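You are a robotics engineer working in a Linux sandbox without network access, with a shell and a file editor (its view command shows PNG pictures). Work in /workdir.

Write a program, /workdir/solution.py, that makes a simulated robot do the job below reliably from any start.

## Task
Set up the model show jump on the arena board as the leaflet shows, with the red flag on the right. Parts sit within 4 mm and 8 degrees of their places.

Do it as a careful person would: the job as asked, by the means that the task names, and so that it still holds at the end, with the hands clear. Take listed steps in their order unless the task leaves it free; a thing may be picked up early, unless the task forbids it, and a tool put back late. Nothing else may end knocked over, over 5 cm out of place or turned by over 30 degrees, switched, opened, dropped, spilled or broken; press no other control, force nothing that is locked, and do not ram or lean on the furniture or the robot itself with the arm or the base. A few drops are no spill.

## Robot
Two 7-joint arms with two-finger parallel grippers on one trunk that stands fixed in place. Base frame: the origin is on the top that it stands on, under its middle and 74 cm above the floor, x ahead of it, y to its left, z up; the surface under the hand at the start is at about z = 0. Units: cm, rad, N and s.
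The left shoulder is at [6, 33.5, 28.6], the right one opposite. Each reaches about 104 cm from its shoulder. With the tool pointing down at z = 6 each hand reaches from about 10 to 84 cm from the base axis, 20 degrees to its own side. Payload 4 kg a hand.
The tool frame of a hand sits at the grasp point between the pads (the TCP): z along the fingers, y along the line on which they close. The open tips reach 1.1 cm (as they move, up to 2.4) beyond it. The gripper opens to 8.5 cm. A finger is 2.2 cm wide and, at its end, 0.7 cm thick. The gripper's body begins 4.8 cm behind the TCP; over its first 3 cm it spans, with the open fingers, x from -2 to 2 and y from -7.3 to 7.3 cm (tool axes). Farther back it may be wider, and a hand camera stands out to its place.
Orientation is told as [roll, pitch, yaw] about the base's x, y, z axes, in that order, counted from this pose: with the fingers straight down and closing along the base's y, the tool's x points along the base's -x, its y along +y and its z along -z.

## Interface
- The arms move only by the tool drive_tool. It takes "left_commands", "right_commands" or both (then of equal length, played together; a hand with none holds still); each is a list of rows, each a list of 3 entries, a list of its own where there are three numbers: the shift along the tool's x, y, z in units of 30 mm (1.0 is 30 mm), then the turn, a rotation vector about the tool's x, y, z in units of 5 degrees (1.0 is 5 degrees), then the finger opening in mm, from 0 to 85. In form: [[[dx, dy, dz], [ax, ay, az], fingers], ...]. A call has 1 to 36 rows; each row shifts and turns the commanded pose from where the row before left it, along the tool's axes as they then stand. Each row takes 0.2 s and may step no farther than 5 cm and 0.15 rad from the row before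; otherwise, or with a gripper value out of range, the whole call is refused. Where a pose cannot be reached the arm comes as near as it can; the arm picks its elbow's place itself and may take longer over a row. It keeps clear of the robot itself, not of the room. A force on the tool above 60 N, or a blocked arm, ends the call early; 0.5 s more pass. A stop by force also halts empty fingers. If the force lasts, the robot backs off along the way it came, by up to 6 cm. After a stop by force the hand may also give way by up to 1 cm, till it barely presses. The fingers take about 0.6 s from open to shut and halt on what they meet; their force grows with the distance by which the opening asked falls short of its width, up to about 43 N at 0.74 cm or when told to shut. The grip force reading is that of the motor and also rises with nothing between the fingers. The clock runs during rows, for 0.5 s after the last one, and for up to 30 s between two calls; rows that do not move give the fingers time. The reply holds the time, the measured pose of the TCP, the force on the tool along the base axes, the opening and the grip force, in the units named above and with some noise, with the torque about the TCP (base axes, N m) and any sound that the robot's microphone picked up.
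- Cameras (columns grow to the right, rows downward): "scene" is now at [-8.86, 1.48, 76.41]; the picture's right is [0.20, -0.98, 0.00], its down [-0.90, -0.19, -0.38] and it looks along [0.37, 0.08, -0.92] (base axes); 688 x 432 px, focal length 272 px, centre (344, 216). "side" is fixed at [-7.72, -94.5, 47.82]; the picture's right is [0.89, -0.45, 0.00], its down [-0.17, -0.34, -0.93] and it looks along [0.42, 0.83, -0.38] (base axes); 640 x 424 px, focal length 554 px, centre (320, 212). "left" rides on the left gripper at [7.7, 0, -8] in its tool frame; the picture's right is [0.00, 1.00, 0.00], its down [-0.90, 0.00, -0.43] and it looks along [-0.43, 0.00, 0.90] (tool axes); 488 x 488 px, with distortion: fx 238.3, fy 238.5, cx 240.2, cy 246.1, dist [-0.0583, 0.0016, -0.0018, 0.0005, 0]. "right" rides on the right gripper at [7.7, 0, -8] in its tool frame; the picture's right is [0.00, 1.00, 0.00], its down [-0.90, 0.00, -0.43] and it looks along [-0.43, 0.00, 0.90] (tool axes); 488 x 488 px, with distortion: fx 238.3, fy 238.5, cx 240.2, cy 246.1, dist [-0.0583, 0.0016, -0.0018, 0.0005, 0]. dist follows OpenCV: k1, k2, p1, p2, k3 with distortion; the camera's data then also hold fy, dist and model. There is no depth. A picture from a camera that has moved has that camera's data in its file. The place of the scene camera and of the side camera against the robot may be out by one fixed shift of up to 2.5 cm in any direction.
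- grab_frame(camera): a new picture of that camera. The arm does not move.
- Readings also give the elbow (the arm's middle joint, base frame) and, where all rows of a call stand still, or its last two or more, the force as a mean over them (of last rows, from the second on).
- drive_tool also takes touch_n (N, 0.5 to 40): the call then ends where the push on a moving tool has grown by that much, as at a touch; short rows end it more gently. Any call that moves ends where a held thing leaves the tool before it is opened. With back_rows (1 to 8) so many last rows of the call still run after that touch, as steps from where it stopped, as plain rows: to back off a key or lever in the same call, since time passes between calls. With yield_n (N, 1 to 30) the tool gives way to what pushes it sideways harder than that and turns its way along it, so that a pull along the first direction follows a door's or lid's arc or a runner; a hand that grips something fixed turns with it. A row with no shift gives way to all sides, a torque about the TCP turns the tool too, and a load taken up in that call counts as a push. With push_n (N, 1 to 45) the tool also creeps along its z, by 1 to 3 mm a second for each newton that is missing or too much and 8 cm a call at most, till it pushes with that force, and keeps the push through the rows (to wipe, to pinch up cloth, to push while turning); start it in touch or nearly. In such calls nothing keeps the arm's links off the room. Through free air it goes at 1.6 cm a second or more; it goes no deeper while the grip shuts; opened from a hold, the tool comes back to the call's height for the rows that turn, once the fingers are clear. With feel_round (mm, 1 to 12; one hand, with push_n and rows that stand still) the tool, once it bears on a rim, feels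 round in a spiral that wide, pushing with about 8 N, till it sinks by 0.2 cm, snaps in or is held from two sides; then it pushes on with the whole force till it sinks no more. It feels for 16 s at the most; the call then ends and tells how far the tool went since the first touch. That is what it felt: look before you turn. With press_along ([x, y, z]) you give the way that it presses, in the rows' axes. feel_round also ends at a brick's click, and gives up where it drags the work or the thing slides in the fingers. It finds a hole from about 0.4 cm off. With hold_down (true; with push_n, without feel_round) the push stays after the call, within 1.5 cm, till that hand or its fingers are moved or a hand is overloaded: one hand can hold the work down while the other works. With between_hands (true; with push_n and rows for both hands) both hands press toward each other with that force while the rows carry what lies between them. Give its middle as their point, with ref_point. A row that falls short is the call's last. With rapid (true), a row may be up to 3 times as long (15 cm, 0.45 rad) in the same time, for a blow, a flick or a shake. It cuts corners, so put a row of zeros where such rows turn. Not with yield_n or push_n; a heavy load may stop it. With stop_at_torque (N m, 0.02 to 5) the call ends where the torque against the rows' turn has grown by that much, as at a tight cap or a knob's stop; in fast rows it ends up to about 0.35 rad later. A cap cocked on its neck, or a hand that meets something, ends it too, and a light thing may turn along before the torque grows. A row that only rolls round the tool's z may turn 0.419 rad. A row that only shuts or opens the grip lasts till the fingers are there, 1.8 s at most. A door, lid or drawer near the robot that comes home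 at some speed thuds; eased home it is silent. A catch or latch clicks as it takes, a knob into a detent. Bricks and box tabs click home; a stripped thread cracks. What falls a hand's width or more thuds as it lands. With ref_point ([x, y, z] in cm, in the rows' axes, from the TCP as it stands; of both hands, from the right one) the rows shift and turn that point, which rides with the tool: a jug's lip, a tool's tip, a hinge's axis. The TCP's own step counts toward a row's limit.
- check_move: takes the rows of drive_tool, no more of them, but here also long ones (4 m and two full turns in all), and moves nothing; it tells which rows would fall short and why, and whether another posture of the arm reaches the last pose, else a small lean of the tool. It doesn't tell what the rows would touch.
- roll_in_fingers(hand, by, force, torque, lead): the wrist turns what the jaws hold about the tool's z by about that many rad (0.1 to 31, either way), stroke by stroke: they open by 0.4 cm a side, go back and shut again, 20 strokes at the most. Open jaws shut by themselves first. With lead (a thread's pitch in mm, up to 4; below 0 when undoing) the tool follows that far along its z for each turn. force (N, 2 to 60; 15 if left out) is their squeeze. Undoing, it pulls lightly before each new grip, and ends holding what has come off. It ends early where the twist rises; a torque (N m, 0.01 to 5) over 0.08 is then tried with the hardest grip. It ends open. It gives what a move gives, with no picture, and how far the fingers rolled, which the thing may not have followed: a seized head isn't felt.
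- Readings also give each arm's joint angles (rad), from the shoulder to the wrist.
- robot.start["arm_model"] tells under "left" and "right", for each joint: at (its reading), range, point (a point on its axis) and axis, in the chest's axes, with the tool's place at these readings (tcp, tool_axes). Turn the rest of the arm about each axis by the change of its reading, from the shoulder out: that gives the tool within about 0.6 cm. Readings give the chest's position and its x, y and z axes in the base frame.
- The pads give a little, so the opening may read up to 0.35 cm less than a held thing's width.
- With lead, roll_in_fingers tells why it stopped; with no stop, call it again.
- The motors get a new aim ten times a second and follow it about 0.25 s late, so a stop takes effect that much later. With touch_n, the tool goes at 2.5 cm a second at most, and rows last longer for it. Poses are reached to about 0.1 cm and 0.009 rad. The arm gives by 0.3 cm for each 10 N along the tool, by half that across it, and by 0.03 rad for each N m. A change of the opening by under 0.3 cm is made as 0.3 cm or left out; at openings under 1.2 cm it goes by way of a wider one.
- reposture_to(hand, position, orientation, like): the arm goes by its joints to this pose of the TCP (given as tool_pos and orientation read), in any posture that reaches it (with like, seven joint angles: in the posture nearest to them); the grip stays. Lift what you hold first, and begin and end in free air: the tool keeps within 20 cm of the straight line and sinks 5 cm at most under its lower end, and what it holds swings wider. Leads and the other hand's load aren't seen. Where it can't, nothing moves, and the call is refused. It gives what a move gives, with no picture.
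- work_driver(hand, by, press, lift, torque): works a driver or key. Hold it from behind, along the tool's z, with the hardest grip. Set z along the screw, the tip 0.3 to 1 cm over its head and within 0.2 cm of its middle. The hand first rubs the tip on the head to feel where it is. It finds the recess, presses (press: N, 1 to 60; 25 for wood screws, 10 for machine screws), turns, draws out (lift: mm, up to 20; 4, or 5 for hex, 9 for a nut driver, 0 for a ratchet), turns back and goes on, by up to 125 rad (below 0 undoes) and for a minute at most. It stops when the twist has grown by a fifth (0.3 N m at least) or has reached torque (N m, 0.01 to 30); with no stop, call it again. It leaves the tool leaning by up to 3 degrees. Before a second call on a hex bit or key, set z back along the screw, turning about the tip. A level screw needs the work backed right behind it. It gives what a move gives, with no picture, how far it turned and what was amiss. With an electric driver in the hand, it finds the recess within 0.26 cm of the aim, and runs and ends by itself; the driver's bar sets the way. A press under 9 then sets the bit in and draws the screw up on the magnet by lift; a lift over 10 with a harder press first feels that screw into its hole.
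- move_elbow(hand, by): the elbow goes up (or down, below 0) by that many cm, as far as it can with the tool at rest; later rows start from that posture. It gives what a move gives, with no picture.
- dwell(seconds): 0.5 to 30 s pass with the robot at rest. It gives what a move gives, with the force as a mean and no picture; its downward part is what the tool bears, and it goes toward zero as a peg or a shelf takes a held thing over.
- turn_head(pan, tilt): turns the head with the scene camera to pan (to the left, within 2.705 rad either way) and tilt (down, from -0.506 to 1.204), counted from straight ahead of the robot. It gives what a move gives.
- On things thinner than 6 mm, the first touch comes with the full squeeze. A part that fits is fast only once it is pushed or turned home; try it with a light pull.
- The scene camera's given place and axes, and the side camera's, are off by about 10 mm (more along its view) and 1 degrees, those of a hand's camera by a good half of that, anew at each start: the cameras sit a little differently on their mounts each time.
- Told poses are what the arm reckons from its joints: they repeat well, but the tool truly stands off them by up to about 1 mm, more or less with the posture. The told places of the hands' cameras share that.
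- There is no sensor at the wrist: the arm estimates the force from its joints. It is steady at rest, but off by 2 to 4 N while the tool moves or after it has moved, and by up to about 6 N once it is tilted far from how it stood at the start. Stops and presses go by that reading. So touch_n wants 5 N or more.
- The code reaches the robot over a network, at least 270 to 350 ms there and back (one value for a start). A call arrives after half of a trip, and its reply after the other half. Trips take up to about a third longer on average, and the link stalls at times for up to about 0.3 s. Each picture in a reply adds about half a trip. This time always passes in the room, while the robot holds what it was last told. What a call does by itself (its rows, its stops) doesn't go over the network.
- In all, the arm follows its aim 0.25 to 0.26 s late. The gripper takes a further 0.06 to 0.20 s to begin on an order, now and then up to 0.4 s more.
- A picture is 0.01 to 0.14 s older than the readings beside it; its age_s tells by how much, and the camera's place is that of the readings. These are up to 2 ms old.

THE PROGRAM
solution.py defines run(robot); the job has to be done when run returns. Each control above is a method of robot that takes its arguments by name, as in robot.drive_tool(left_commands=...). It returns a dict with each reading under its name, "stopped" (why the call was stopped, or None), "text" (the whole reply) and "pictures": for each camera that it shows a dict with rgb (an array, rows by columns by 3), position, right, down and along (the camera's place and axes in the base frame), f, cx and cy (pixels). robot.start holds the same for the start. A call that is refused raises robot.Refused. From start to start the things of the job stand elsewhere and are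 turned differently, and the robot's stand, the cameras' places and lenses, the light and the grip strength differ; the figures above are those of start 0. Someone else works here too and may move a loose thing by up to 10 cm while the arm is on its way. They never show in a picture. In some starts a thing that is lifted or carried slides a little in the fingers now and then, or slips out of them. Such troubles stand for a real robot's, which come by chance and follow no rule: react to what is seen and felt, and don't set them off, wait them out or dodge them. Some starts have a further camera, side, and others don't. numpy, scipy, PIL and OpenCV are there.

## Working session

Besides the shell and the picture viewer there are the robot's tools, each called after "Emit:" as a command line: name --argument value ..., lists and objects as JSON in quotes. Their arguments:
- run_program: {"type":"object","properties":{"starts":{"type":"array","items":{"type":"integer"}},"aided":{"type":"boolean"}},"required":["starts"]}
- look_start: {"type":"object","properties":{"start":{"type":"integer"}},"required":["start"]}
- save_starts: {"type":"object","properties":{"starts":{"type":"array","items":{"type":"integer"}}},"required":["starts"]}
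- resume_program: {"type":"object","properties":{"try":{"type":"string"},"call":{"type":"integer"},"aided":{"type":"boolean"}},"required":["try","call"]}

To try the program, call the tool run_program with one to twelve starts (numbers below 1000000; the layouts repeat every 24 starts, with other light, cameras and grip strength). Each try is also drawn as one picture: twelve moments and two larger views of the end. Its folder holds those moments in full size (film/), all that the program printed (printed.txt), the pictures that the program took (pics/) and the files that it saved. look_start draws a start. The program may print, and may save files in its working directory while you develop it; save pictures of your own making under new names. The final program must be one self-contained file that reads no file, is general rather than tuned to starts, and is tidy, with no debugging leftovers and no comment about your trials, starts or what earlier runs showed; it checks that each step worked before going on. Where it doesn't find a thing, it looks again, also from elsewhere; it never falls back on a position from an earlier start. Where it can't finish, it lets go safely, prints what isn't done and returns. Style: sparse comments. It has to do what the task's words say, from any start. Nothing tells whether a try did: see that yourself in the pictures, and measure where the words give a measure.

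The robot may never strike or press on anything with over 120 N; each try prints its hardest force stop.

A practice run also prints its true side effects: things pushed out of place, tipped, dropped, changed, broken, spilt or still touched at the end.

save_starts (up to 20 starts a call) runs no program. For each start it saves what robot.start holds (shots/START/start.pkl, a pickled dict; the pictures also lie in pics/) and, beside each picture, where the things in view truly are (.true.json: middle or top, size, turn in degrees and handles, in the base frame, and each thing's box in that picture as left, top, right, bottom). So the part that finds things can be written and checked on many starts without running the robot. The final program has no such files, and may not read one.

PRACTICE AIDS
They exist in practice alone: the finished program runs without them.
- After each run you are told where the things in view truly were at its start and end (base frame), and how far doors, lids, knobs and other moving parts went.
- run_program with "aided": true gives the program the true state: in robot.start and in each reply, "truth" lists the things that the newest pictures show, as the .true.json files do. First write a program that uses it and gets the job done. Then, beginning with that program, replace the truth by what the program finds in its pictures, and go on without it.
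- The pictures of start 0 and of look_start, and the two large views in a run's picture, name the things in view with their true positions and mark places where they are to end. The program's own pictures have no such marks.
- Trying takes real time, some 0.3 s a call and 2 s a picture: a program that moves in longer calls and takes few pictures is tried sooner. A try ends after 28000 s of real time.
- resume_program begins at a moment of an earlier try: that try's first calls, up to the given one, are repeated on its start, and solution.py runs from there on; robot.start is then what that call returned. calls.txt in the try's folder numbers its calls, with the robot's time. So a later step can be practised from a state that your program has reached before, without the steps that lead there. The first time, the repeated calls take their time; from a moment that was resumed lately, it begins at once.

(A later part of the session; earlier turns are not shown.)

View /workdir/v/a.png

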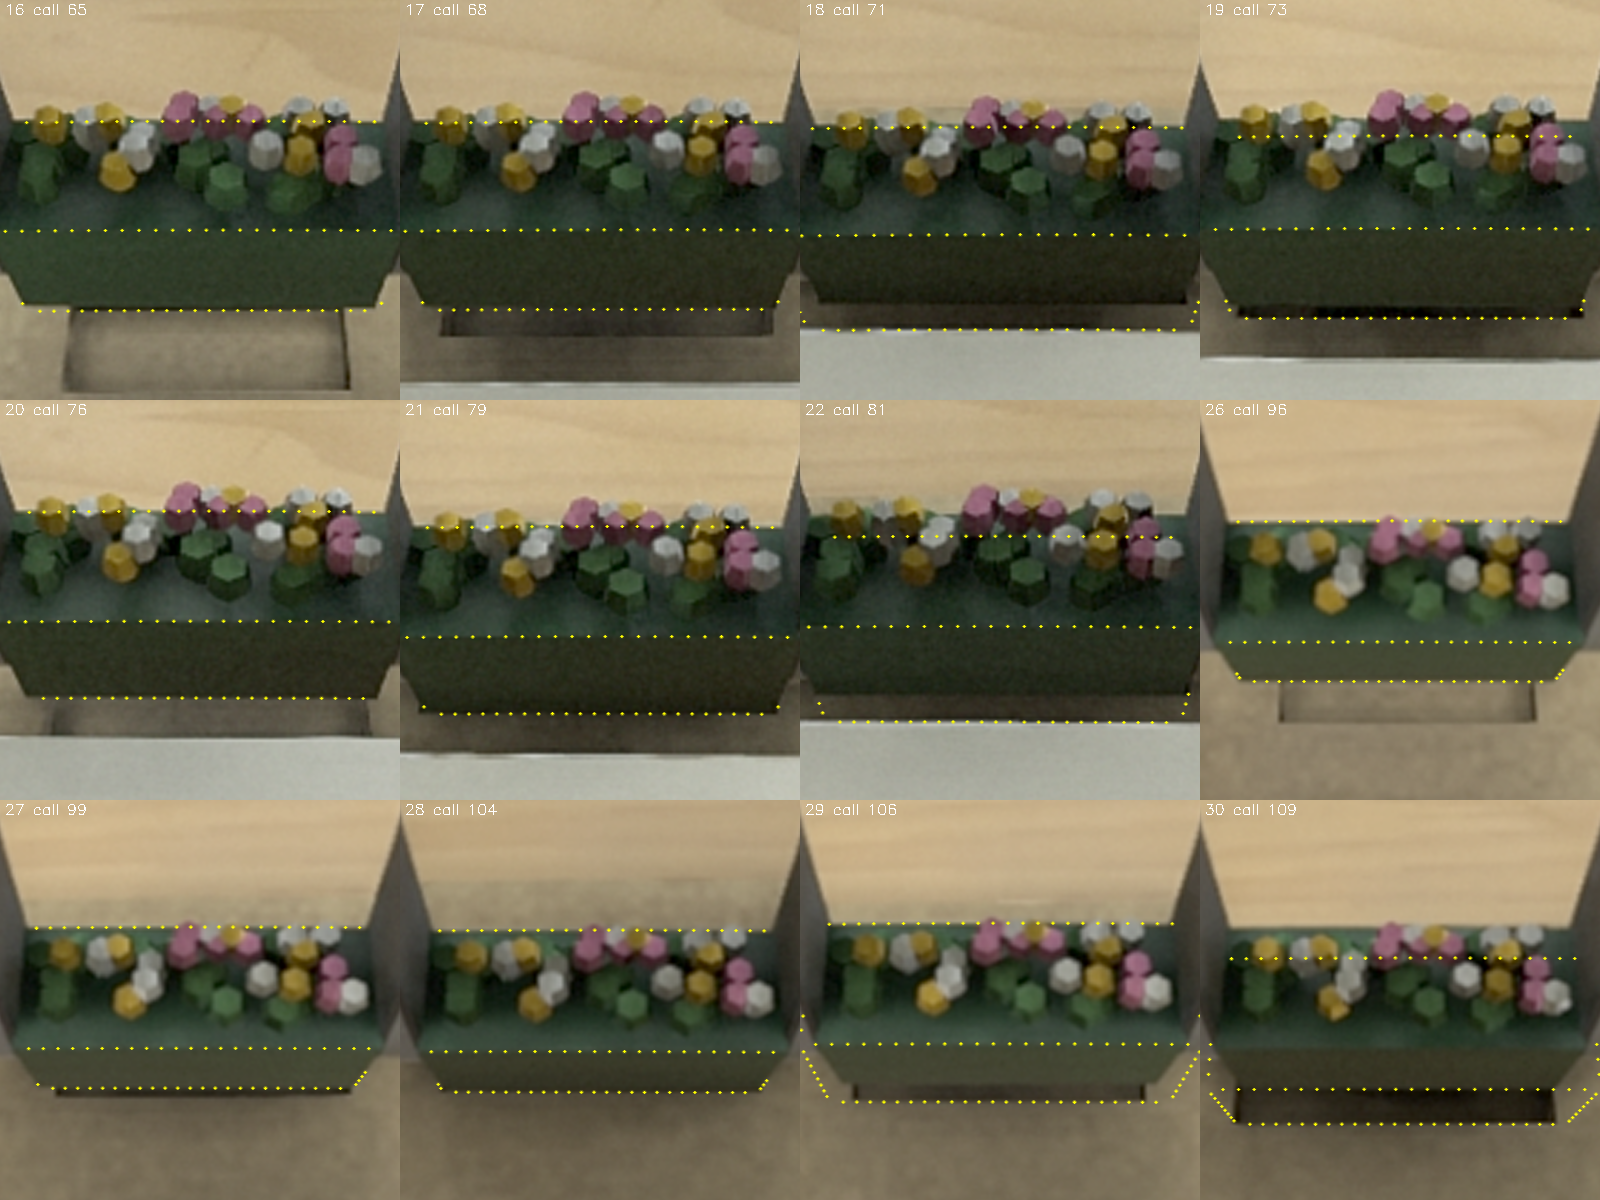

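```bash
cd /workdir && awk -F/ '$1>=60 && $1<=122' runs/011_start16/log.txt | grep "drive\|repos\|standing_off a\|sight_slot \[" | sed 's/q \[[^]]*\]//' | cut -c1-420
```

```text
60/159s     drive r <module>>take 3 [ 48.22 -19.09  11.2 ] y-9.8 t0.2 err [ 0.02  0.   -0.01] 0.31 w 7.56 F [0.2, -0.1, -0.3]   
61/163s     drive r take>move 19 [ 48.21 -19.11   2.59] y-9.8 t0.2 err [ 0.01 -0.02 -0.12] 0.31 w 7.56 F [0.8, -0.5, 1.6]   
62/165s     drive r take>set_fingers 3 [ 48.21 -19.14   2.59] y-9.8 t0.2 err [ 0.01 -0.05 -0.12] 0.29 w 6.01 F [1.1, -0.5, 2.1]   
63/168s     drive r <module>>take 8 [ 48.22 -19.13   8.64] y-9.8 t0.2 err [ 0.02 -0.04 -0.07] 0.31 w 6.01 F [0.4, 0.2, -0.4]   
64/173s     drive r fit_in>travel 18 [25.41 -3.11  7.33] y-0.4 t0.2 err [ 0.1  -0.06 -0.03] 0.26 w 6.01 F [-0.9, -2.1, 0.5]   
65/173s sight_slot [25.48 -3.15  3.82] y-0.2 t0.9 (0.2s)
66/175s     drive r fit_in>move 1 [25.52 -3.12  7.3 ] y-0.4 t1.0 err [ 0.04  0.03 -0.02] 0.27 w 6.01 F [-0.6, -1.2, 1.6]   
67/176s     drive r fit_in>move 3 [25.51 -3.17  5.17] y-0.4 t0.9 err [ 0.03 -0.02 -0.05] 0.23 w 6.01 F [-0.1, 0.6, 2.7]   
68/176s sight_slot [25.51 -3.1   3.87] y-0.2 t0.7 (0.2s)
69/178s     drive r move_exactly>move 1 [25.5  -3.09  4.86] y0.1 t0.5 err [ 0.02 -0.01 -0.07] 0.20 w 6.01 F [0.6, -0.5, 0.9]   
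70/181s     drive r fit_in>lower 14 [25.48 -3.12  3.91] y0.1 t0.4 err [-0.   -0.04  0.66] 0.29 w 6.01 F [0.6, 0.1, 2.3]  TOUCH 
71/181s sight_slot [24.97 -3.07  3.34] y-0.3 t5.5 (0.2s)
71/181s standing_off above 0.72 beside 0.68 (0.2s)
72/183s     drive r fit_in>move 2 [25.53 -3.14  4.64] y0.1 t0.4 err [ 0.05 -0.02 -0.05] 0.30 w 6.01 F [0.8, -0.8, 0.4]   
73/183s sight_slot [25.78 -3.08  4.17] y-0.2 t7.7 (0.2s)
74/186s     drive r fit_in>move 2 [25.74 -3.17  7.62] y-0.3 t7.6 err [-0.04 -0.09 -0.05] 0.16 w 6.01 F [0.3, 0.0, -0.1]   
75/187s     drive r fit_in>move 3 [25.77 -3.11  5.47] y-0.3 t7.6 err [-0.01 -0.03 -0.1 ] 0.16 w 6.01 F [0.7, 0.7, 1.0]   
76/187s sight_slot [25.58 -3.11  3.88] y-0.2 t0.5 (0.2s)
77/189s     drive r move_exactly>move 2 [25.6  -3.1   4.99] y0.1 t0.5 err [ 0.01 -0.02  0.01] 0.25 w 6.01 F [0.1, -1.2, 0.2]   
78/191s     drive r fit_in>lower 13 [25.48 -3.03  4.22] y0.1 t0.4 err [-0.11  0.05  1.03] 0.19 w 6.01 F [1.7, -0.2, 0.6]  TOUCH 
79/191s sight_slot [25.55 -3.09  3.9 ] y-0.2 t0.4 (0.1s)
79/191s standing_off above 0.32 beside 0.09 (0.1s)
80/209s     drive r <module>>fit_in 2 [25.57 -3.43  3.71] y-2.0 t0.3 err [ 0.09 -0.4  -0.51] 1.90 w 6.01 F [1.0, 1.0, 6.7]   right joints allow a turn about the tool's z of: [3.316, -5.411] | the right tool went since the first touch: [0.03, -0.4, -0.19]
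81/209s sight_slot [25.74 -3.6   3.87] y-1.8 t9.6 (0.2s)
81/209s standing_off above 0.03 beside 0.32 (0.2s)
82/211s     drive r let_go>move 1 [25.53 -3.42  3.71] y-1.3 t0.5 err [-0.04  0.01 -0.05] 0.73 w 6.01 F [2.4, 1.9, 7.2]   
83/214s     drive r let_go>set_fingers 3 [25.55 -3.41  3.71] y-1.3 t0.3 err [-0.02  0.02 -0.05] 0.69 w 6.88 F [0.7, -0.2, 0.4]   
84/216s     drive r fit_in>let_go 7 [25.38 -3.58 11.93] y-1.3 t0.3 err [-0.19 -0.15 -0.33] 0.69 w 6.88 F [-1.0, 1.2, -0.4]   
86/224s     drive r park>travel 28 [  1.47 -58.67  49.92] y-99.8 t0.5 err [-0.01 -0.07 -0.08] 0.51 w 6.88 F [0.2, -0.3, -0.7]   
87/231s     drive l approach>travel 34 [ 16.37 -13.25  11.07] y-70.4 t0.1 err [-0.38 -0.05 -0.06] 0.24 w 6.84 F [-0.4, 0.0, 1.0]   
89/236s     drive l approach>travel 11 [ 16.2  -10.89  11.28] y-70.1 t11.8 err [0.1  0.05 0.01] 0.21 w 7.52 F [0.1, -0.9, 2.5]   
91/238s     drive l <module>>take 3 [ 16.19 -11.01  11.29] y-70.2 t11.8 err [ 0.09 -0.03 -0.01] 0.28 w 7.52 F [0.1, -0.8, 1.4]   
92/243s     drive l take>move 19 [ 16.75 -12.58   2.87] y-70.2 t11.8 err [ 0.04  0.06 -0.11] 0.28 w 7.52 F [-0.6, -0.1, 1.5]   
93/245s     drive l take>set_fingers 3 [ 16.8  -12.63   2.92] y-70.2 t11.8 err [ 0.09  0.01 -0.06] 0.28 w 6.01 F [0.4, 0.2, 1.9]   
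94/247s     drive l <module>>take 8 [ 16.49 -11.88   8.83] y-70.1 t11.8 err [ 0.07 -0.02 -0.06] 0.24 w 6.01 F [-0.3, -0.6, -1.8]   
95/252s     drive l fit_in>travel 18 [25.67  6.36  7.74] y-2.3 t11.8 err [ 0.15 -0.03  0.01] 0.38 w 6.01 F [1.1, -0.7, 1.7]   
96/252s sight_slot [25.65  6.46  4.2 ] y-2.0 t12.1 (0.1s)
97/254s     drive l fit_in>move 1 [25.74  6.49  7.71] y-2.3 t12.2 err [0.09 0.03 0.01] 0.26 w 6.01 F [0.9, -0.4, 1.2]   
98/255s     drive l fit_in>move 3 [25.78  6.51  5.54] y-2.3 t12.2 err [ 0.13  0.05 -0.06] 0.26 w 6.01 F [0.4, -1.3, 1.5]   
99/255s sight_slot [25.67  6.72  4.14] y-2.1 t11.9 (0.1s)
100/256s     drive l move_exactly>move 1 [25.61  6.63  5.15] y-1.8 t11.7 err [ 0.08 -0.04 -0.04] 0.23 w 6.01 F [0.3, -0.8, -0.3]   
101/258s     drive l move_exactly>move 1 [25.66  6.77  5.15] y-2.3 t11.7 err [ 0.09  0.04 -0.03] 0.45 w 6.01 F [0.7, -1.6, 0.7]   
102/259s     drive l move_exactly>move 1 [25.71  6.76  5.2 ] y-1.8 t12.0 err [0.14 0.07 0.03] 0.10 w 6.01 F [-0.2, -0.5, 0.7]   
103/261s     drive l fit_in>lower 14 [25.59  6.68  4.56] y-1.8 t12.0 err [ 0.02 -0.01  1.07] 0.10 w 6.01 F [0.2, -1.0, 0.7]  TOUCH 
104/261s sight_slot [25.59  6.72  4.14] y-2.1 t11.6 (0.1s)
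104/261s standing_off above 0.44 beside 0.06 (0.1s)
105/263s     drive l fit_in>move 3 [25.64  6.68  5.61] y-1.8 t12.0 err [ 0.05  0.   -0.01] 0.10 w 6.01 F [0.0, -0.2, 0.1]   
106/263s sight_slot [25.29  6.73  3.4 ] y-2.1 t4.1 (0.2s)
107/265s     drive l fit_in>move 2 [25.31  6.76  6.94] y-2.2 t4.3 err [0.02 0.03 0.04] 0.25 w 6.01 F [0.5, -0.2, 0.4]   
108/266s     drive l fit_in>move 3 [25.34  6.77  4.84] y-2.2 t4.3 err [0.05 0.04 0.04] 0.25 w 6.01 F [-0.2, -1.0, 0.3]   
109/266s sight_slot [24.79  6.69  3.76] y-2.3 t12.3 (0.2s)
110/268s     drive l move_exactly>move 2 [24.87  6.69  4.79] y-2.1 t11.9 err [0.13 0.04 0.06] 0.32 w 6.01 F [1.3, -1.2, 0.6]   
111/269s     drive l move_exactly>move 1 [24.77  6.63  4.78] y-2.5 t12.4 err [ 0.08 -0.03  0.07] 0.32 w 6.01 F [-0.1, -1.2, 0.7]   
112/270s     drive l move_exactly>move 1 [24.71  6.69  4.71] y-2.1 t12.3 err [ 0.   -0.01  0.01] 0.17 w 6.01 F [0.8, -0.7, 2.4]   
113/271s     drive l move_exactly>move 1 [24.82  6.71  4.72] y-2.1 t12.3 err [ 0.05  0.01 -0.02] 0.29 w 6.01 F [0.1, -0.4, 1.6]   
114/273s     drive l fit_in>lower 13 [24.82  6.7   4.72] y-2.1 t12.3 err [ 0.05 -0.    1.54] 0.29 w 6.01 F [0.9, -0.3, 1.7]  TOUCH 
115/273s sight_slot [25.04  6.62  4.32] y-2.1 t6.1 (0.2s)
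115/273s standing_off above 0.64 beside 0.12 (0.2s)
116/291s     drive l <module>>fit_in 2 [24.44  6.68  4.59] y-3.7 t12.2 err [-0.38 -0.02 -0.13] 1.53 w 6.01 F [2.2, -3.8, 8.8]   left joints allow a turn about the tool's z of: [5.585, -3.316] | the left tool went since the first touch: [-0.37, -0.03, -0.14]
117/291s sight_slot [26.06  6.57  4.66] y-2.1 t4.0 (0.2s)
117/291s standing_off above 0.34 beside 0.68 (0.2s)
118/293s     drive l fit_in>move 3 [24.41  6.92  5.52] y-2.4 t12.3 err [-0.03  0.24 -0.23] 1.35 w 6.01 F [0.2, -0.9, 0.1]   
119/293s sight_slot [26.07  6.63  4.76] y-2.1 t3.1 (0.2s)
120/296s     drive l fit_in>move 2 [26.08  6.59  8.26] y-2.0 t2.8 err [ 0.01 -0.04  0.  ] 0.34 w 6.01 F [2.0, -1.2, -1.1]   
121/297s     drive l fit_in>move 3 [26.01  6.59  6.02] y-2.0 t2.8 err [-0.06 -0.04 -0.14] 0.34 w 6.01 F [1.0, -0.6, 1.7]   
```

```bash
cd /workdir && grep -v "drive\|repos\|PIC\|observe\|sight_slot\|find_board \[" runs/011_start1/log.txt | sed 's/array//g; s/  */ /g' | cut -c1-200 | head -170
```

```text
13/38s fit_mount (([0.13 , 0.6 , 0.795]), ([ 0.494, -0.08 , -0.682]), '[30.28 22.27 0. ] y-86.6 t0.0') (0.2s)
28/84s fit_mount (([ 0.199, 0.619, -0.707]), ([-0.02 , 0.274, -0.243]), '[30.42 22.26 0. ] y-86.8 t0.0') (0.3s)
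36/102s fit_mount (([0.529, 0.288, 0.877]), ([ 0.378, -0.582, -1.18 ]), '[30.42 22.26 0. ] y-86.8 t0.0') (0.1s)
36/102s choose ('wall', '[ 5.9 14.56 0.01] y-88.0 t0.0', 'right', 'w', 2.2, '[ 5.9 14.56 4.9 ] y92.0 t0.0', 'the wall', 'cost 0.9') (0.1s)
38/124s choose ('wall', '[ 5.84 14.61 -0.04] y-88.0 t0.0', 'right', 'w', 2.2, '[ 5.85 14.61 4.85] y92.0 t0.0', 'the wall', 'cost -0.1') (0.1s)
44/140s see_load ('score 0.87', 'moved', ([ 0.05, -0.01, 0.31]), ([0. , 0.2, 0.1])) (0.2s)
44/140s see_board [30.45 22.26 -0.02] y-86.8 t0.1 (0.0s)
47/144s see_load ('score 0.78', 'moved', ([ 0. , 0.01, -0.02]), ([ 0. , 0.1, -0. ])) (0.0s)
47/144s see_board [30.48 22.23 -0.03] y-86.8 t0.1 (0.0s)
53/153s see_load ('score 0.96', 'moved', ([-0.02, 0.01, -0.26]), ([0. , 0.6, 0.1])) (0.2s)
53/153s see_board [30.47 22.2 -0.01] y-86.8 t0.1 (0.0s)
53/153s standing_off above 0.06 beside 0.06 (0.2s)
57/159s see_board [30.5 22.25 -0.02] y-86.8 t0.0 (0.1s)
57/159s see_slot ('the wall', True) (0.0s)
57/159s choose ('planter', '[36.83 -8.16 -0.08] y-33.3 t0.0', 'right', 'w', 6.0, '[36.83 -8.16 2.61] y56.7 t0.0', 'the right planter', 'cost 0.3') (0.1s)
59/163s choose ('planter', '[36.8 -8.2 -0.06] y-33.3 t0.0', 'right', 'w', 6.0, '[36.8 -8.2 2.62] y56.7 t0.0', 'the right planter', 'cost -0.4') (0.1s)
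70/190s see_load ('score 0.54', 'moved', ([-0.02, 0. , -0.04]), ([ 0., 0., -0.])) (0.2s)
70/190s see_board [30.42 22.27 0.03] y-86.7 t0.0 (0.1s)
73/193s see_load ('score 0.49', 'moved', ([-0.09, -0.03, 0.9 ]), ([ 0. , -7.1, -0. ])) (0.2s)
73/193s see_board [30.43 22.31 0.06] y-86.7 t0.0 (0.0s)
79/202s see_load ('score 0.79', 'moved', ([-0.82, 0. , 0.5 ]), ([ 0. , -21.2, -0.1])) (0.2s)
79/202s see_board [30.42 22.3 -0. ] y-86.7 t0.1 (0.0s)
79/202s standing_off above -0.76 beside 0.64 (0.2s)
81/204s see_load ('score 0.80', 'moved', ([-0.03, -0. , -0. ]), ([ 0. , -0.2, -0. ])) (0.0s)
81/204s see_board [30.46 22.3 0.04] y-86.7 t0.1 (0.1s)
84/208s see_load ('score 0.80', 'moved', ([-0.03, 0. , -0.01]), ([ 0. , -0.2, -0.1])) (0.0s)
84/208s see_board [30.48 22.27 -0.01] y-86.7 t0.0 (0.0s)
88/215s see_load ('score 0.80', 'moved', ([ 0.04, -0. , 0.02]), ([-0. , 0.1, 0.1])) (0.0s)
88/215s see_board [30.49 22.31 -0.01] y-86.5 t0.1 (0.0s)
88/215s standing_off above -0.70 beside 0.13 (0.1s)
92/220s see_board [30.45 22.25 -0.01] y-86.8 t0.0 (0.1s)
92/220s see_slot ('the right planter', True) (0.0s)
92/220s choose ('planter', '[ 51.9 -17.88 -0.03] y-131.2 t0.0', 'right', 'w', 6.0, '[ 51.9 -17.88 2.65] y138.8 t0.0', 'the left planter', 'cost 1.1') (0.0s)
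94/224s choose ('planter', '[ 51.78 -17.82 -0.03] y-131.0 t0.0', 'right', 'w', 6.0, '[ 51.78 -17.82 2.65] y139.0 t0.0', 'the left planter', 'cost 0.3') (0.0s)
100/243s see_load ('score 0.71', 'moved', ([-0.32, -0.04, 0.64]), ([ 0. , 2.5, -0. ])) (0.2s)
100/243s see_board [30.39 22.21 0.01] y-86.6 t0.0 (0.0s)
103/246s see_load ('score 0.75', 'moved', ([-0.04, -0.03, -0.01]), ([ 0. , -0.2, -0.1])) (0.2s)
103/246s see_board [30.38 22.23 0.01] y-86.7 t0.0 (0.0s)
107/253s see_load ('score 0.70', 'moved', ([ 0.84, 0.04, -0.39]), ([ 0., 11., -0.])) (0.2s)
107/253s see_board [30.41 22.24 -0. ] y-86.6 t0.0 (0.0s)
107/253s standing_off above 0.48 beside 0.81 (0.2s)
109/255s see_load ('score 0.67', 'moved', ([-0.51, -0.01, 0.81]), ([ 0. , 2.3, -0.1])) (0.2s)
109/255s see_board [30.41 22.22 -0.01] y-86.6 t0.0 (0.0s)
112/258s see_load ('score 0.77', 'moved', ([-0.48, -0. , -0.32]), ([ -0. , -13.3, -0. ])) (0.2s)
112/258s see_board [30.42 22.2 0.02] y-86.6 t0.0 (0.0s)
116/265s see_load ('score 0.62', 'moved', ([ 0.72, 0.12, -1.02]), ([-0., -1., -0.])) (0.2s)
116/265s see_board [30.38 22.22 0.01] y-86.6 t0.0 (0.0s)
116/265s standing_off above 0.80 beside 0.73 (0.2s)
118/274s see_load ('score 0.73', 'moved', ([-0.63, 0. , 0.56]), ([ 0. , -3.8, -0. ])) (0.2s)
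118/274s see_board [30.38 22.22 -0.01] y-86.6 t0.0 (0.0s)
118/274s standing_off above -0.17 beside 0.49 (0.2s)
120/276s see_load ('score 0.76', 'moved', ([ 0.03, -0. , 0.33]), ([-0. , 4.9, 0. ])) (0.2s)
120/276s see_board [30.4 22.21 0.02] y-86.6 t0.0 (0.0s)
123/280s see_load ('score 0.74', 'moved', ([ 0., -0., -0.]), ([ 0., 0., -0.])) (0.2s)
123/280s see_board [30.35 22.22 0.01] y-86.7 t0.0 (0.0s)
126/284s see_load ('score 0.75', 'moved', ([ 0.55, 0. , -0.49]), ([-0. , 3.6, 0. ])) (0.2s)
126/284s see_board [30.38 22.22 0. ] y-86.7 t0.0 (0.0s)
126/284s standing_off above 0.45 beside 0.57 (0.2s)
128/295s see_load ('score 0.62', 'moved', ([0.27, 0.03, 0.46]), ([ -0. , -10.7, 0.1])) (0.2s)
128/295s see_board [30.45 22.21 0.03] y-86.7 t0.0 (0.0s)
128/295s standing_off above -0.59 beside 0.26 (0.2s)
132/300s see_board [30.47 22.25 0.01] y-86.8 t0.1 (0.1s)
132/300s see_slot ('the left planter', True) (0.0s)
132/300s choose ('short standard', '[40.2 45.9 0.5] y7.8 t0.1', 'left', 'w', 1.4, '[40.19 45.89 12.11] y97.8 t0.0', 'the right short standard', 'cost 0.8') (0.2s)
142/323s choose ('short standard', '[40.11 45.79 0.47] y8.3 t0.0', 'left', 'w', 1.4, '[40.12 45.8 12.09] y98.3 t0.0', 'the right short standard', 'cost -0.3') (0.2s)
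148/343s see_load ('score 0.83', 'moved', ([0.03, 0. , 0.3 ]), ([-0. , 0.4, 0. ])) (0.0s)
148/343s see_board [30.37 22.27 0. ] y-86.8 t0.0 (0.1s)
151/346s see_load ('score 0.85', 'moved', ([-0.05, -0.01, 0.01]), ([-0. , -0.2, 0. ])) (0.0s)
151/346s see_board [30.39 22.29 -0.02] y-86.8 t0.0 (0.1s)
155/352s see_load ('score 0.91', 'moved', ([-0.15, 0.05, 0.25]), ([ 0. , -2.8, 0. ])) (0.4s)
155/352s see_board [30.33 22.29 0. ] y-86.8 t0.0 (0.1s)
155/352s standing_off above 0.46 beside 0.28 (0.4s)
157/354s see_load ('score 0.98', 'moved', ([0.26, 0.03, 0.29]), ([-0.1, 2.6, 0. ])) (0.0s)
157/354s see_board [30.33 22.26 0.01] y-86.7 t0.0 (0.1s)
160/358s see_load ('score 0.95', 'moved', ([-0.03, -0. , 0.01]), ([ 0.1, -0.1, -0. ])) (0.0s)
160/358s see_board [30.34 22.26 0.01] y-86.8 t0.1 (0.1s)
166/366s see_load ('score 0.85', 'moved', ([-0.03, -0.02, 0. ]), ([ 0. , -0.1, -0. ])) (0.0s)
166/366s see_board [30.33 22.28 -0.01] y-86.8 t0.0 (0.1s)
166/366s standing_off above 0.13 beside 0.02 (0.1s)
170/372s see_board [30.39 22.28 -0. ] y-86.8 t0.0 (0.1s)
170/372s see_slot ('the right short standard', True) (0.0s)
170/372s choose ('short standard', '[38.7 56.92 0.51] y7.7 t0.1', 'left', 'w', 1.4, '[38.71 56.91 12.13] y-82.3 t0.0', 'the left short standard', 'cost 0.7') (0.1s)
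172/377s choose ('short standard', '[38.65 56.91 0.52] y8.8 t0.1', 'left', 'w', 1.4, '[38.66 56.9 12.13] y-81.2 t0.0', 'the left short standard', 'cost 0.0') (0.1s)
178/394s see_load ('score 0.95', 'moved', ([ 0. , -0.03, -0. ]), ([ 0.1, 0. , -0. ])) (0.0s)
178/394s see_board [30.41 22.24 -0. ] y-86.8 t0.1 (0.0s)
181/397s see_load ('score 0.92', 'moved', ([-0.02, 0.02, -0.03]), ([ 0.1, 0. , -0. ])) (0.0s)
181/397s see_board [30.41 22.26 -0.01] y-86.8 t0.0 (0.0s)
185/404s see_load ('score 0.84', 'moved', ([ 0.02, -0.01, 0.01]), ([-0. , -0.1, -0. ])) (0.0s)
185/404s see_board [30.43 22.25 -0.03] y-86.8 t0.0 (0.0s)
185/404s standing_off above 0.13 beside 0.05 (0.1s)
189/409s see_board [30.42 22.22 -0.03] y-86.8 t0.0 (0.0s)
189/409s see_slot ('the left short standard', True) (0.0s)
189/409s choose ('tall standard', '[39.34 51.35 0.54] y-172.6 t0.1', 'left', 'w', 1.4, '[39.35 51.32 16.16] y-82.6 t0.0', 'the left tall standard', 'cost 0.2') (0.2s)
191/412s choose ('tall standard', '[39.34 51.39 0.51] y-172.5 t0.2', 'left', 'w', 1.4, '[39.35 51.34 16.12] y-82.5 t0.0', 'the left tall standard', 'cost -0.5') (0.2s)
197/428s see_load ('score 0.96', 'moved', ([ 0.03, 0.03, -0.04]), ([-0. , 0.1, 0. ])) (0.0s)
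197/428s see_board [30.43 22.23 -0.01] y-86.7 t0.0 (0.0s)
200/431s see_load ('score 0.95', 'moved', ([-0. , 0. , -0.01]), ([ 0.1, -0.1, -0. ])) (0.0s)
200/431s see_board [30.4 22.23 -0. ] y-86.7 t0.0 (0.0s)
204/438s see_load ('score 0.88', 'moved', ([ 0.02, -0.01, -0.01]), ([-0. , -0.1, -0. ])) (0.0s)
204/438s see_board [30.4 22.23 -0. ] y-86.7 t0.0 (0.0s)
204/438s standing_off above 0.09 beside 0.04 (0.1s)
208/444s find_board None (0.2s)
208/444s see_board None (0.3s)
210/450s see_board [30.44 22.19 -0.01] y-86.6 t0.0 (0.1s)
210/450s see_slot ('the left tall standard', True) (0.1s)
210/450s choose ('tall standard', '[37.94 62.56 0.5 ] y98.1 t0.1', 'left', 'w', 1.4, '[37.93 62.55 16.11] y98.1 t0.0', 'the right tall standard', 'cost 0.6') (0.1s)
212/453s choose ('tall standard', '[38.03 62.44 0.51] y98.7 t0.1', 'left', 'w', 1.4, '[38.05 62.44 16.12] y98.7 t0.1', 'the right tall standard', 'cost -0.2') (0.1s)
217/471s Trying again: the tall standard slipped out of the fingers.
228/494s choose ('tall standard', '[46.86 31.3 0.3 ] y178.3 t1.0', 'left', 'w', 1.4, '[46.87 31.06 15.91] y-91.7 t0.1', 'the right tall standard', 'cost 0.3') (0.1s)
230/498s choose ('tall standard', '[46.88 31.31 0.22] y175.1 t0.4', 'left', 'w', 1.4, '[46.89 31.21 15.83] y-94.9 t0.1', 'the right tall standard', 'cost -0.5') (0.1s)
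236/513s see_load ('score 0.93', 'moved', ([0.09, 0.2 , 1.65]), ([-0.5, -0.1, 0. ])) (0.4s)
236/513s see_board [30.34 22.26 -0. ] y-86.7 t0.0 (0.0s)
238/516s see_load ('score 0.93', 'moved', ([ 0.01, -0.05, 0.02]), ([-0. , 0.1, 0. ])) (0.0s)
238/516s see_board [30.36 22.3 0.01] y-86.8 t0.0 (0.1s)
241/519s see_load ('score 0.93', 'moved', ([-0. , -0. , 0.03]), ([-0., -0., 0.])) (0.0s)
241/519s see_board [30.34 22.25 0.01] y-86.7 t0.0 (0.1s)
250/530s see_load ('score 0.92', 'moved', ([-0.29, 0.02, 0.04]), ([ 0. , -1.4, 0. ])) (0.0s)
250/530s see_board [30.33 22.27 -0. ] y-86.7 t0.0 (0.1s)
250/530s standing_off above 0.34 beside 0.18 (0.1s)
252/533s see_load ('score 0.89', 'moved', ([ 0.08, -0. , 0.01]), ([0. , 0.3, 0. ])) (0.0s)
252/533s see_board [30.35 22.27 0. ] y-86.7 t0.0 (0.1s)
255/536s see_load ('score 0.95', 'moved', ([ 0.12, -0.01, 0.01]), ([0.1, 0.5, 0. ])) (0.0s)
255/536s see_board [30.32 22.25 -0. ] y-86.7 t0.0 (0.1s)
258/541s see_load ('score 0.93', 'moved', ([-0.18, -0.05, -0.04]), ([ 0.1, -0.8, 0. ])) (0.0s)
258/541s see_board [30.33 22.27 0.02] y-86.7 t0.0 (0.0s)
258/541s standing_off above 0.35 beside 0.18 (0.1s)
260/559s see_load ('score 0.90', 'moved', ([ 0. , 0.07, -0.06]), ([-0.2, 0.1, 0. ])) (0.0s)
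260/559s see_board [30.34 22.27 0. ] y-86.7 t0.0 (0.1s)
260/559s standing_off above 0.25 beside 0.24 (0.1s)
264/565s see_board [30.34 22.34 0. ] y-86.7 t0.0 (0.1s)
264/565s see_slot ('the right tall standard', True) (0.0s)
264/565s choose ('cup', '[30.77 -2.2 -0.08] y109.2 t0.0', 'left', 'w', 4.29, '[30.42 -1.2 2.45] y-160.8 t0.0', 'the cup on the right short standard', 'cost 0.3') (0.1s)
266/570s choose ('cup', '[30.73 -2.08 -0.08] y109.8 t0.0', 'left', 'w', 4.29, '[30.37 -1.09 2.45] y-160.2 t0.0', 'the cup on the right short standard', 'cost -0.6') (0.1s)
272/584s see_load ('score 0.63', 'moved', ([ 0.02, 0.05, -0. ]), ([ 0., 0., -0.])) (0.4s)
272/584s see_board [30.38 22.33 -0.07] y-86.7 t0.0 (0.0s)
275/588s see_load ('score 0.57', 'moved', ([-0.04, -0.01, -0.02]), ([ 0. , -0. , -0.1])) (0.4s)
275/588s see_board [30.38 22.31 -0.06] y-86.6 t0.0 (0.0s)
279/596s see_load ('score 0.55', 'moved', ([0. , 0.02, 0. ]), ([ 0., 0., -0.])) (0.4s)
279/596s see_board [30.41 22.3 -0.03] y-86.7 t0.0 (0.0s)
279/596s standing_off above -0.02 beside 0.03 (0.4s)
283/602s see_board [30.37 22.32 -0.07] y-86.7 t0.0 (0.1s)
283/602s see_slot ('the cup on the right short standard', True) (0.0s)
283/602s choose ('cup', '[48. 5.58 -0.07] y-66.8 t0.0', 'left', 'w', 4.29, '[48.42 4.61 2.45] y-156.8 t0.0', 'the cup on the right tall standard', 'cost 0.2') (0.1s)
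285/606s choose ('cup', '[47.97 5.63 -0.1 ] y-67.6 t0.0', 'left', 'w', 4.29, '[48.37 4.65 2.45] y-157.6 t0.0', 'the cup on the right tall standard', 'cost -0.5') (0.1s)
291/625s see_load ('score 0.62', 'moved', ([-0.04, 0.09, 0.02]), ([ 0.1, -0. , -0. ])) (0.4s)
291/625s see_board [30.35 22.28 0.05] y-86.6 t0.0 (0.1s)
294/628s see_load ('score 0.68', 'moved', ([-0.05, -0.02, -0.03]), ([0., 0., 0.])) (0.4s)
294/628s see_board [30.35 22.31 0.08] y-86.7 t0.1 (0.1s)
298/638s see_load ('score 0.53', 'moved', ([ 0.05, -0.02, 0.02]), ([-0., 0., 0.])) (0.4s)
298/638s see_board [30.38 22.27 0.04] y-86.7 t0.0 (0.0s)
298/638s standing_off above -0.10 beside 0.02 (0.4s)
302/644s see_board [30.36 22.3 0.06] y-86.7 t0.1 (0.1s)
302/644s see_slot ('the cup on the right tall standard', True) (0.0s)
302/644s choose ('cup', '[57.26 -4.79 -0.25] y115.3 t0.1', 'left', 'w', 2.18, '[57.26 -4.79 2.65] y-64.7 t0.1', 'the cup on the left tall standard', 'cost 1.3') (0.1s)
304/648s choose ('cup', '[57.03 -4.73 -0.21] y115.3 t0.1', 'left', 'w', 2.18, '[57.02 -4.73 2.65] y-64.7 t0.1', 'the cup on the left tall standard', 'cost 0.5') (0.1s)
310/667s see_load ('score 0.72', 'moved', ([-0.02, 0.11, -0.05]), ([-0. , -0.1, 0. ])) (0.3s)
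310/667s see_board [30.41 22.24 -0. ] y-86.7 t0.0 (0.0s)
313/670s see_load ('score 0.74', 'moved', ([ 0.02, -0.05, 0.01]), ([-0. , -0.1, 0. ])) (0.3s)
313/670s see_board [30.41 22.22 -0.01] y-86.7 t0.0 (0.0s)
316/679s see_load ('score 0.28', 'moved', ([-0.04, -0.06, 0.8 ]), ([ 0. , -12.3, -0. ])) (0.4s)
316/679s see_board [30.46 22.22 0.02] y-86.6 t0.0 (0.1s)
316/679s Trying again: the cup wasn't seen at the slot.
319/693s see_load ('score 0.49', 'moved', ([-0.42, -0.01, -0.01]), ([0. , 8.1, 0. ])) (0.4s)
325/705s choose ('cup', '[20.56 -1.96 -0. ] y0.4 t0.0', 'left', 'w', 2.18, '[20.56 -1.95 2.64] y-179.6 t0.0', 'the cup on the left tall standard', 'cost -0.1') (0.1s)
332/726s see_load ('score 0.67', 'moved', ([-0.03, 0.1 , -0.01]), ([ 0. , -0.2, -0.1])) (0.3s)
332/726s see_board [30.41 22.24 0.01] y-86.7 t0.0 (0.1s)
335/730s see_load ('score 0.71', 'moved', ([-0.04, -0.02, 0. ]), ([ 0. , -0.1, -0. ])) (0.3s)
335/730s see_board [30.4 22.22 0.01] y-86.7 t0.0 (0.1s)
338/738s see_load ('score 0.25', 'moved', ([ 0.11, -0.08, 0.61]), ([ 0. , -12.1, -0.1])) (0.4s)
338/738s see_board [30.46 22.2 0.01] y-86.7 t0.0 (0.1s)
```

```bash
cd /workdir && export OMP_NUM_THREADS=1 && for s in 16 1; do echo start $s; grep -B4 "see_board None" runs/011_start$s/log.txt | grep PIC | cut -c1-80; done; grep -v "drive\|repos\|PIC\|observe\|sight_slot\|find_board \[" runs/011_start1/log.txt | sed 's/array//g; s/  */ /g' | cut -c1-170 | sed -n 171,330p | grep -v "see_board \["
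```

```text
start 16
122/297s PIC 34 left <module>>fit_in>sight_slot
202/459s PIC 54 left <module>>fit_in>sight_slot
296/712s PIC 83 left <module>>fit_in>sight_slot
start 1
208/444s PIC 53 left _run_code><module>>fit_in
453/1181s PIC 111 left <module>>fit_in>sight_slot
470/1222s PIC 115 left <module>>fit_in>sight_slot
492/1274s PIC 121 left <module>>fit_in>sight_slot
506/1312s PIC 124 left <module>>fit_in>sight_slot
338/738s Trying again: the cup wasn't seen at the slot.
341/751s see_load ('score 0.50', 'moved', ([-0.7 , -0.01, 0.18]), ([0. , 5.6, 0. ])) (0.4s)
347/763s choose ('cup', '[20.53 -2. 0.01] y0.0 t0.0', 'left', 'w', 2.18, '[20.53 -2. 2.66] y-180.0 t0.0', 'the cup on the left tall standard', 'cost -0.1') (0.1s)
354/785s see_load ('score 0.76', 'moved', ([-0.03, 0.09, 0.31]), ([0. , 3.7, 0. ])) (0.3s)
357/788s see_load ('score 0.73', 'moved', ([ 0.04, 0.03, -0. ]), ([-0. , -0.2, -0. ])) (0.4s)
360/797s see_load ('score 0.45', 'moved', ([ 0.2 , 0.02, -0.17]), ([ 0. , 9.8, -0. ])) (0.4s)
360/797s standing_off above 0.29 beside 0.22 (0.4s)
362/802s see_load ('score 0.71', 'moved', ([-0.19, -0.01, 0.19]), ([-0. , -9.8, 0. ])) (0.4s)
365/805s see_load ('score 0.73', 'moved', ([-0.02, -0.04, -0.02]), ([ 0. , -0.1, -0. ])) (0.4s)
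369/814s see_load ('score 0.43', 'moved', ([ 0.39, 0.07, -0.5 ]), ([ 0. , 7.9, -0. ])) (0.4s)
369/814s standing_off above 0.59 beside 0.50 (0.4s)
371/833s see_load ('score 0.38', 'moved', ([ 0.18, 0.01, -0.03]), ([ 0., 10., 0.])) (0.4s)
371/833s standing_off above 0.78 beside 0.66 (0.4s)
373/837s see_load ('score 0.64', 'moved', ([-0.37, -0.08, 0.45]), ([-0. , -8.5, -0. ])) (0.3s)
376/841s see_load ('score 0.74', 'moved', ([-0.16, 0.02, 0.08]), ([ 0. , -9.3, -0. ])) (0.3s)
380/850s see_load ('score 0.44', 'moved', ([ 0.36, 0.07, -0.58]), ([ 0., 8., -0.])) (0.4s)
380/850s standing_off above 0.63 beside 0.47 (0.5s)
382/869s see_load ('score 0.32', 'moved', ([0.15, 0. , 0.06]), ([ 0. , 9.8, -0. ])) (0.4s)
382/869s Trying again: the cup wasn't seen at the slot.
429/1104s Trying again: the cup slipped out of the fingers.
445/1155s choose ('cup', '[ 34.06 -26.98 -0.05] y-36.2 t0.0', 'left', 'w', 2.18, '[ 34.06 -26.97 2.64] y-36.2 t0.0', 'the cup on the left tall standard', 'cost 1.5') (0.1
447/1163s choose ('cup', '[ 33.99 -26.77 -0.02] y-36.2 t0.4', 'left', 'w', 2.18, '[ 33.98 -26.76 2.64] y-36.2 t0.0', 'the cup on the left tall standard', 'cost 0.8') (0.1
453/1181s see_load ('score 0.69', 'moved', ([-0.01, -0.01, 0.06]), ([-0. , -1.4, -0. ])) (0.4s)
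453/1181s find_board None (0.2s)
453/1181s see_board None (0.3s)
453/1181s Trying again: the board wasn't seen at the slot.
455/1189s see_load ('score 0.68', 'moved', ([-0.07, 0.03, 0.19]), ([-0. , -4.3, -0. ])) (0.4s)
461/1200s choose ('cup', '[33. -1.95 0.05] y-0.5 t0.5', 'left', 'w', 2.18, '[33. -1.95 2.69] y-0.5 t0.0', 'the cup on the left tall standard', 'cost -0.1') (0.1s)
467/1218s see_load ('score 0.65', 'moved', ([-0.14, 0.01, 0.24]), ([-0. , -1.9, -0. ])) (0.4s)
470/1222s see_load ('score 0.58', 'moved', ([-0.02, -0.02, -0.04]), ([0. , 0.1, 0. ])) (0.4s)
470/1222s find_board None (0.3s)
470/1222s see_board None (0.4s)
470/1222s Trying again: the board wasn't seen at the slot.
472/1230s see_load ('score 0.60', 'moved', ([ 0.01, 0.01, -0.01]), ([-0. , 0.2, -0.1])) (0.4s)
478/1242s choose ('cup', '[33.05 -1.99 -0.06] y-0.7 t0.4', 'left', 'w', 2.18, '[33.04 -2. 2.65] y-0.7 t0.3', 'the cup on the left tall standard', 'cost -0.1') (0.1s)
484/1260s see_load ('score 0.68', 'moved', ([-0.05, 0.03, -0.07]), ([ 0., -1., -0.])) (0.4s)
487/1263s see_load ('score 0.63', 'moved', ([-0.01, 0.02, 0.03]), ([ 0. , 0.1, -0. ])) (0.3s)
490/1270s see_load ('score 0.42', 'moved', ([ 0.61, -0.06, 0.19]), ([ 0. , 8.6, -0. ])) (0.4s)
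490/1270s standing_off above 1.92 beside 0.58 (0.4s)
492/1274s see_load ('score 0.65', 'moved', ([-0.63, -0.01, -0.09]), ([-0. , -8.7, 0. ])) (0.4s)
492/1274s find_board None (0.3s)
492/1274s see_board None (0.4s)
492/1274s Trying again: the board wasn't seen at the slot.
494/1282s see_load ('score 0.59', 'moved', ([-0.01, 0. , -0. ]), ([-0., -0., 0.])) (0.3s)
500/1293s choose ('cup', '[33.01 -2.16 -0.02] y0.0 t0.4', 'left', 'w', 2.18, '[33. -2.17 2.65] y0.0 t0.1', 'the cup on the left tall standard', 'cost -0.1') (0.1s)
506/1312s see_load ('score 0.68', 'moved', ([ 0.01, 0.04, -0.04]), ([-0. , -0.1, -0. ])) (0.4s)
506/1312s find_board None (0.4s)
506/1312s see_board None (0.4s)
506/1312s Trying again: the board wasn't seen at the slot.
571/1637s Stopping: the cup slipped out of the fingers.
571/1637s Not done: the cup on the left short standard, the cup on the left tall standard, the red pole, the blue pole, the red flag, the white flag.
571/1637s sim 1637 s, real 1283 s, 125 pictures
```

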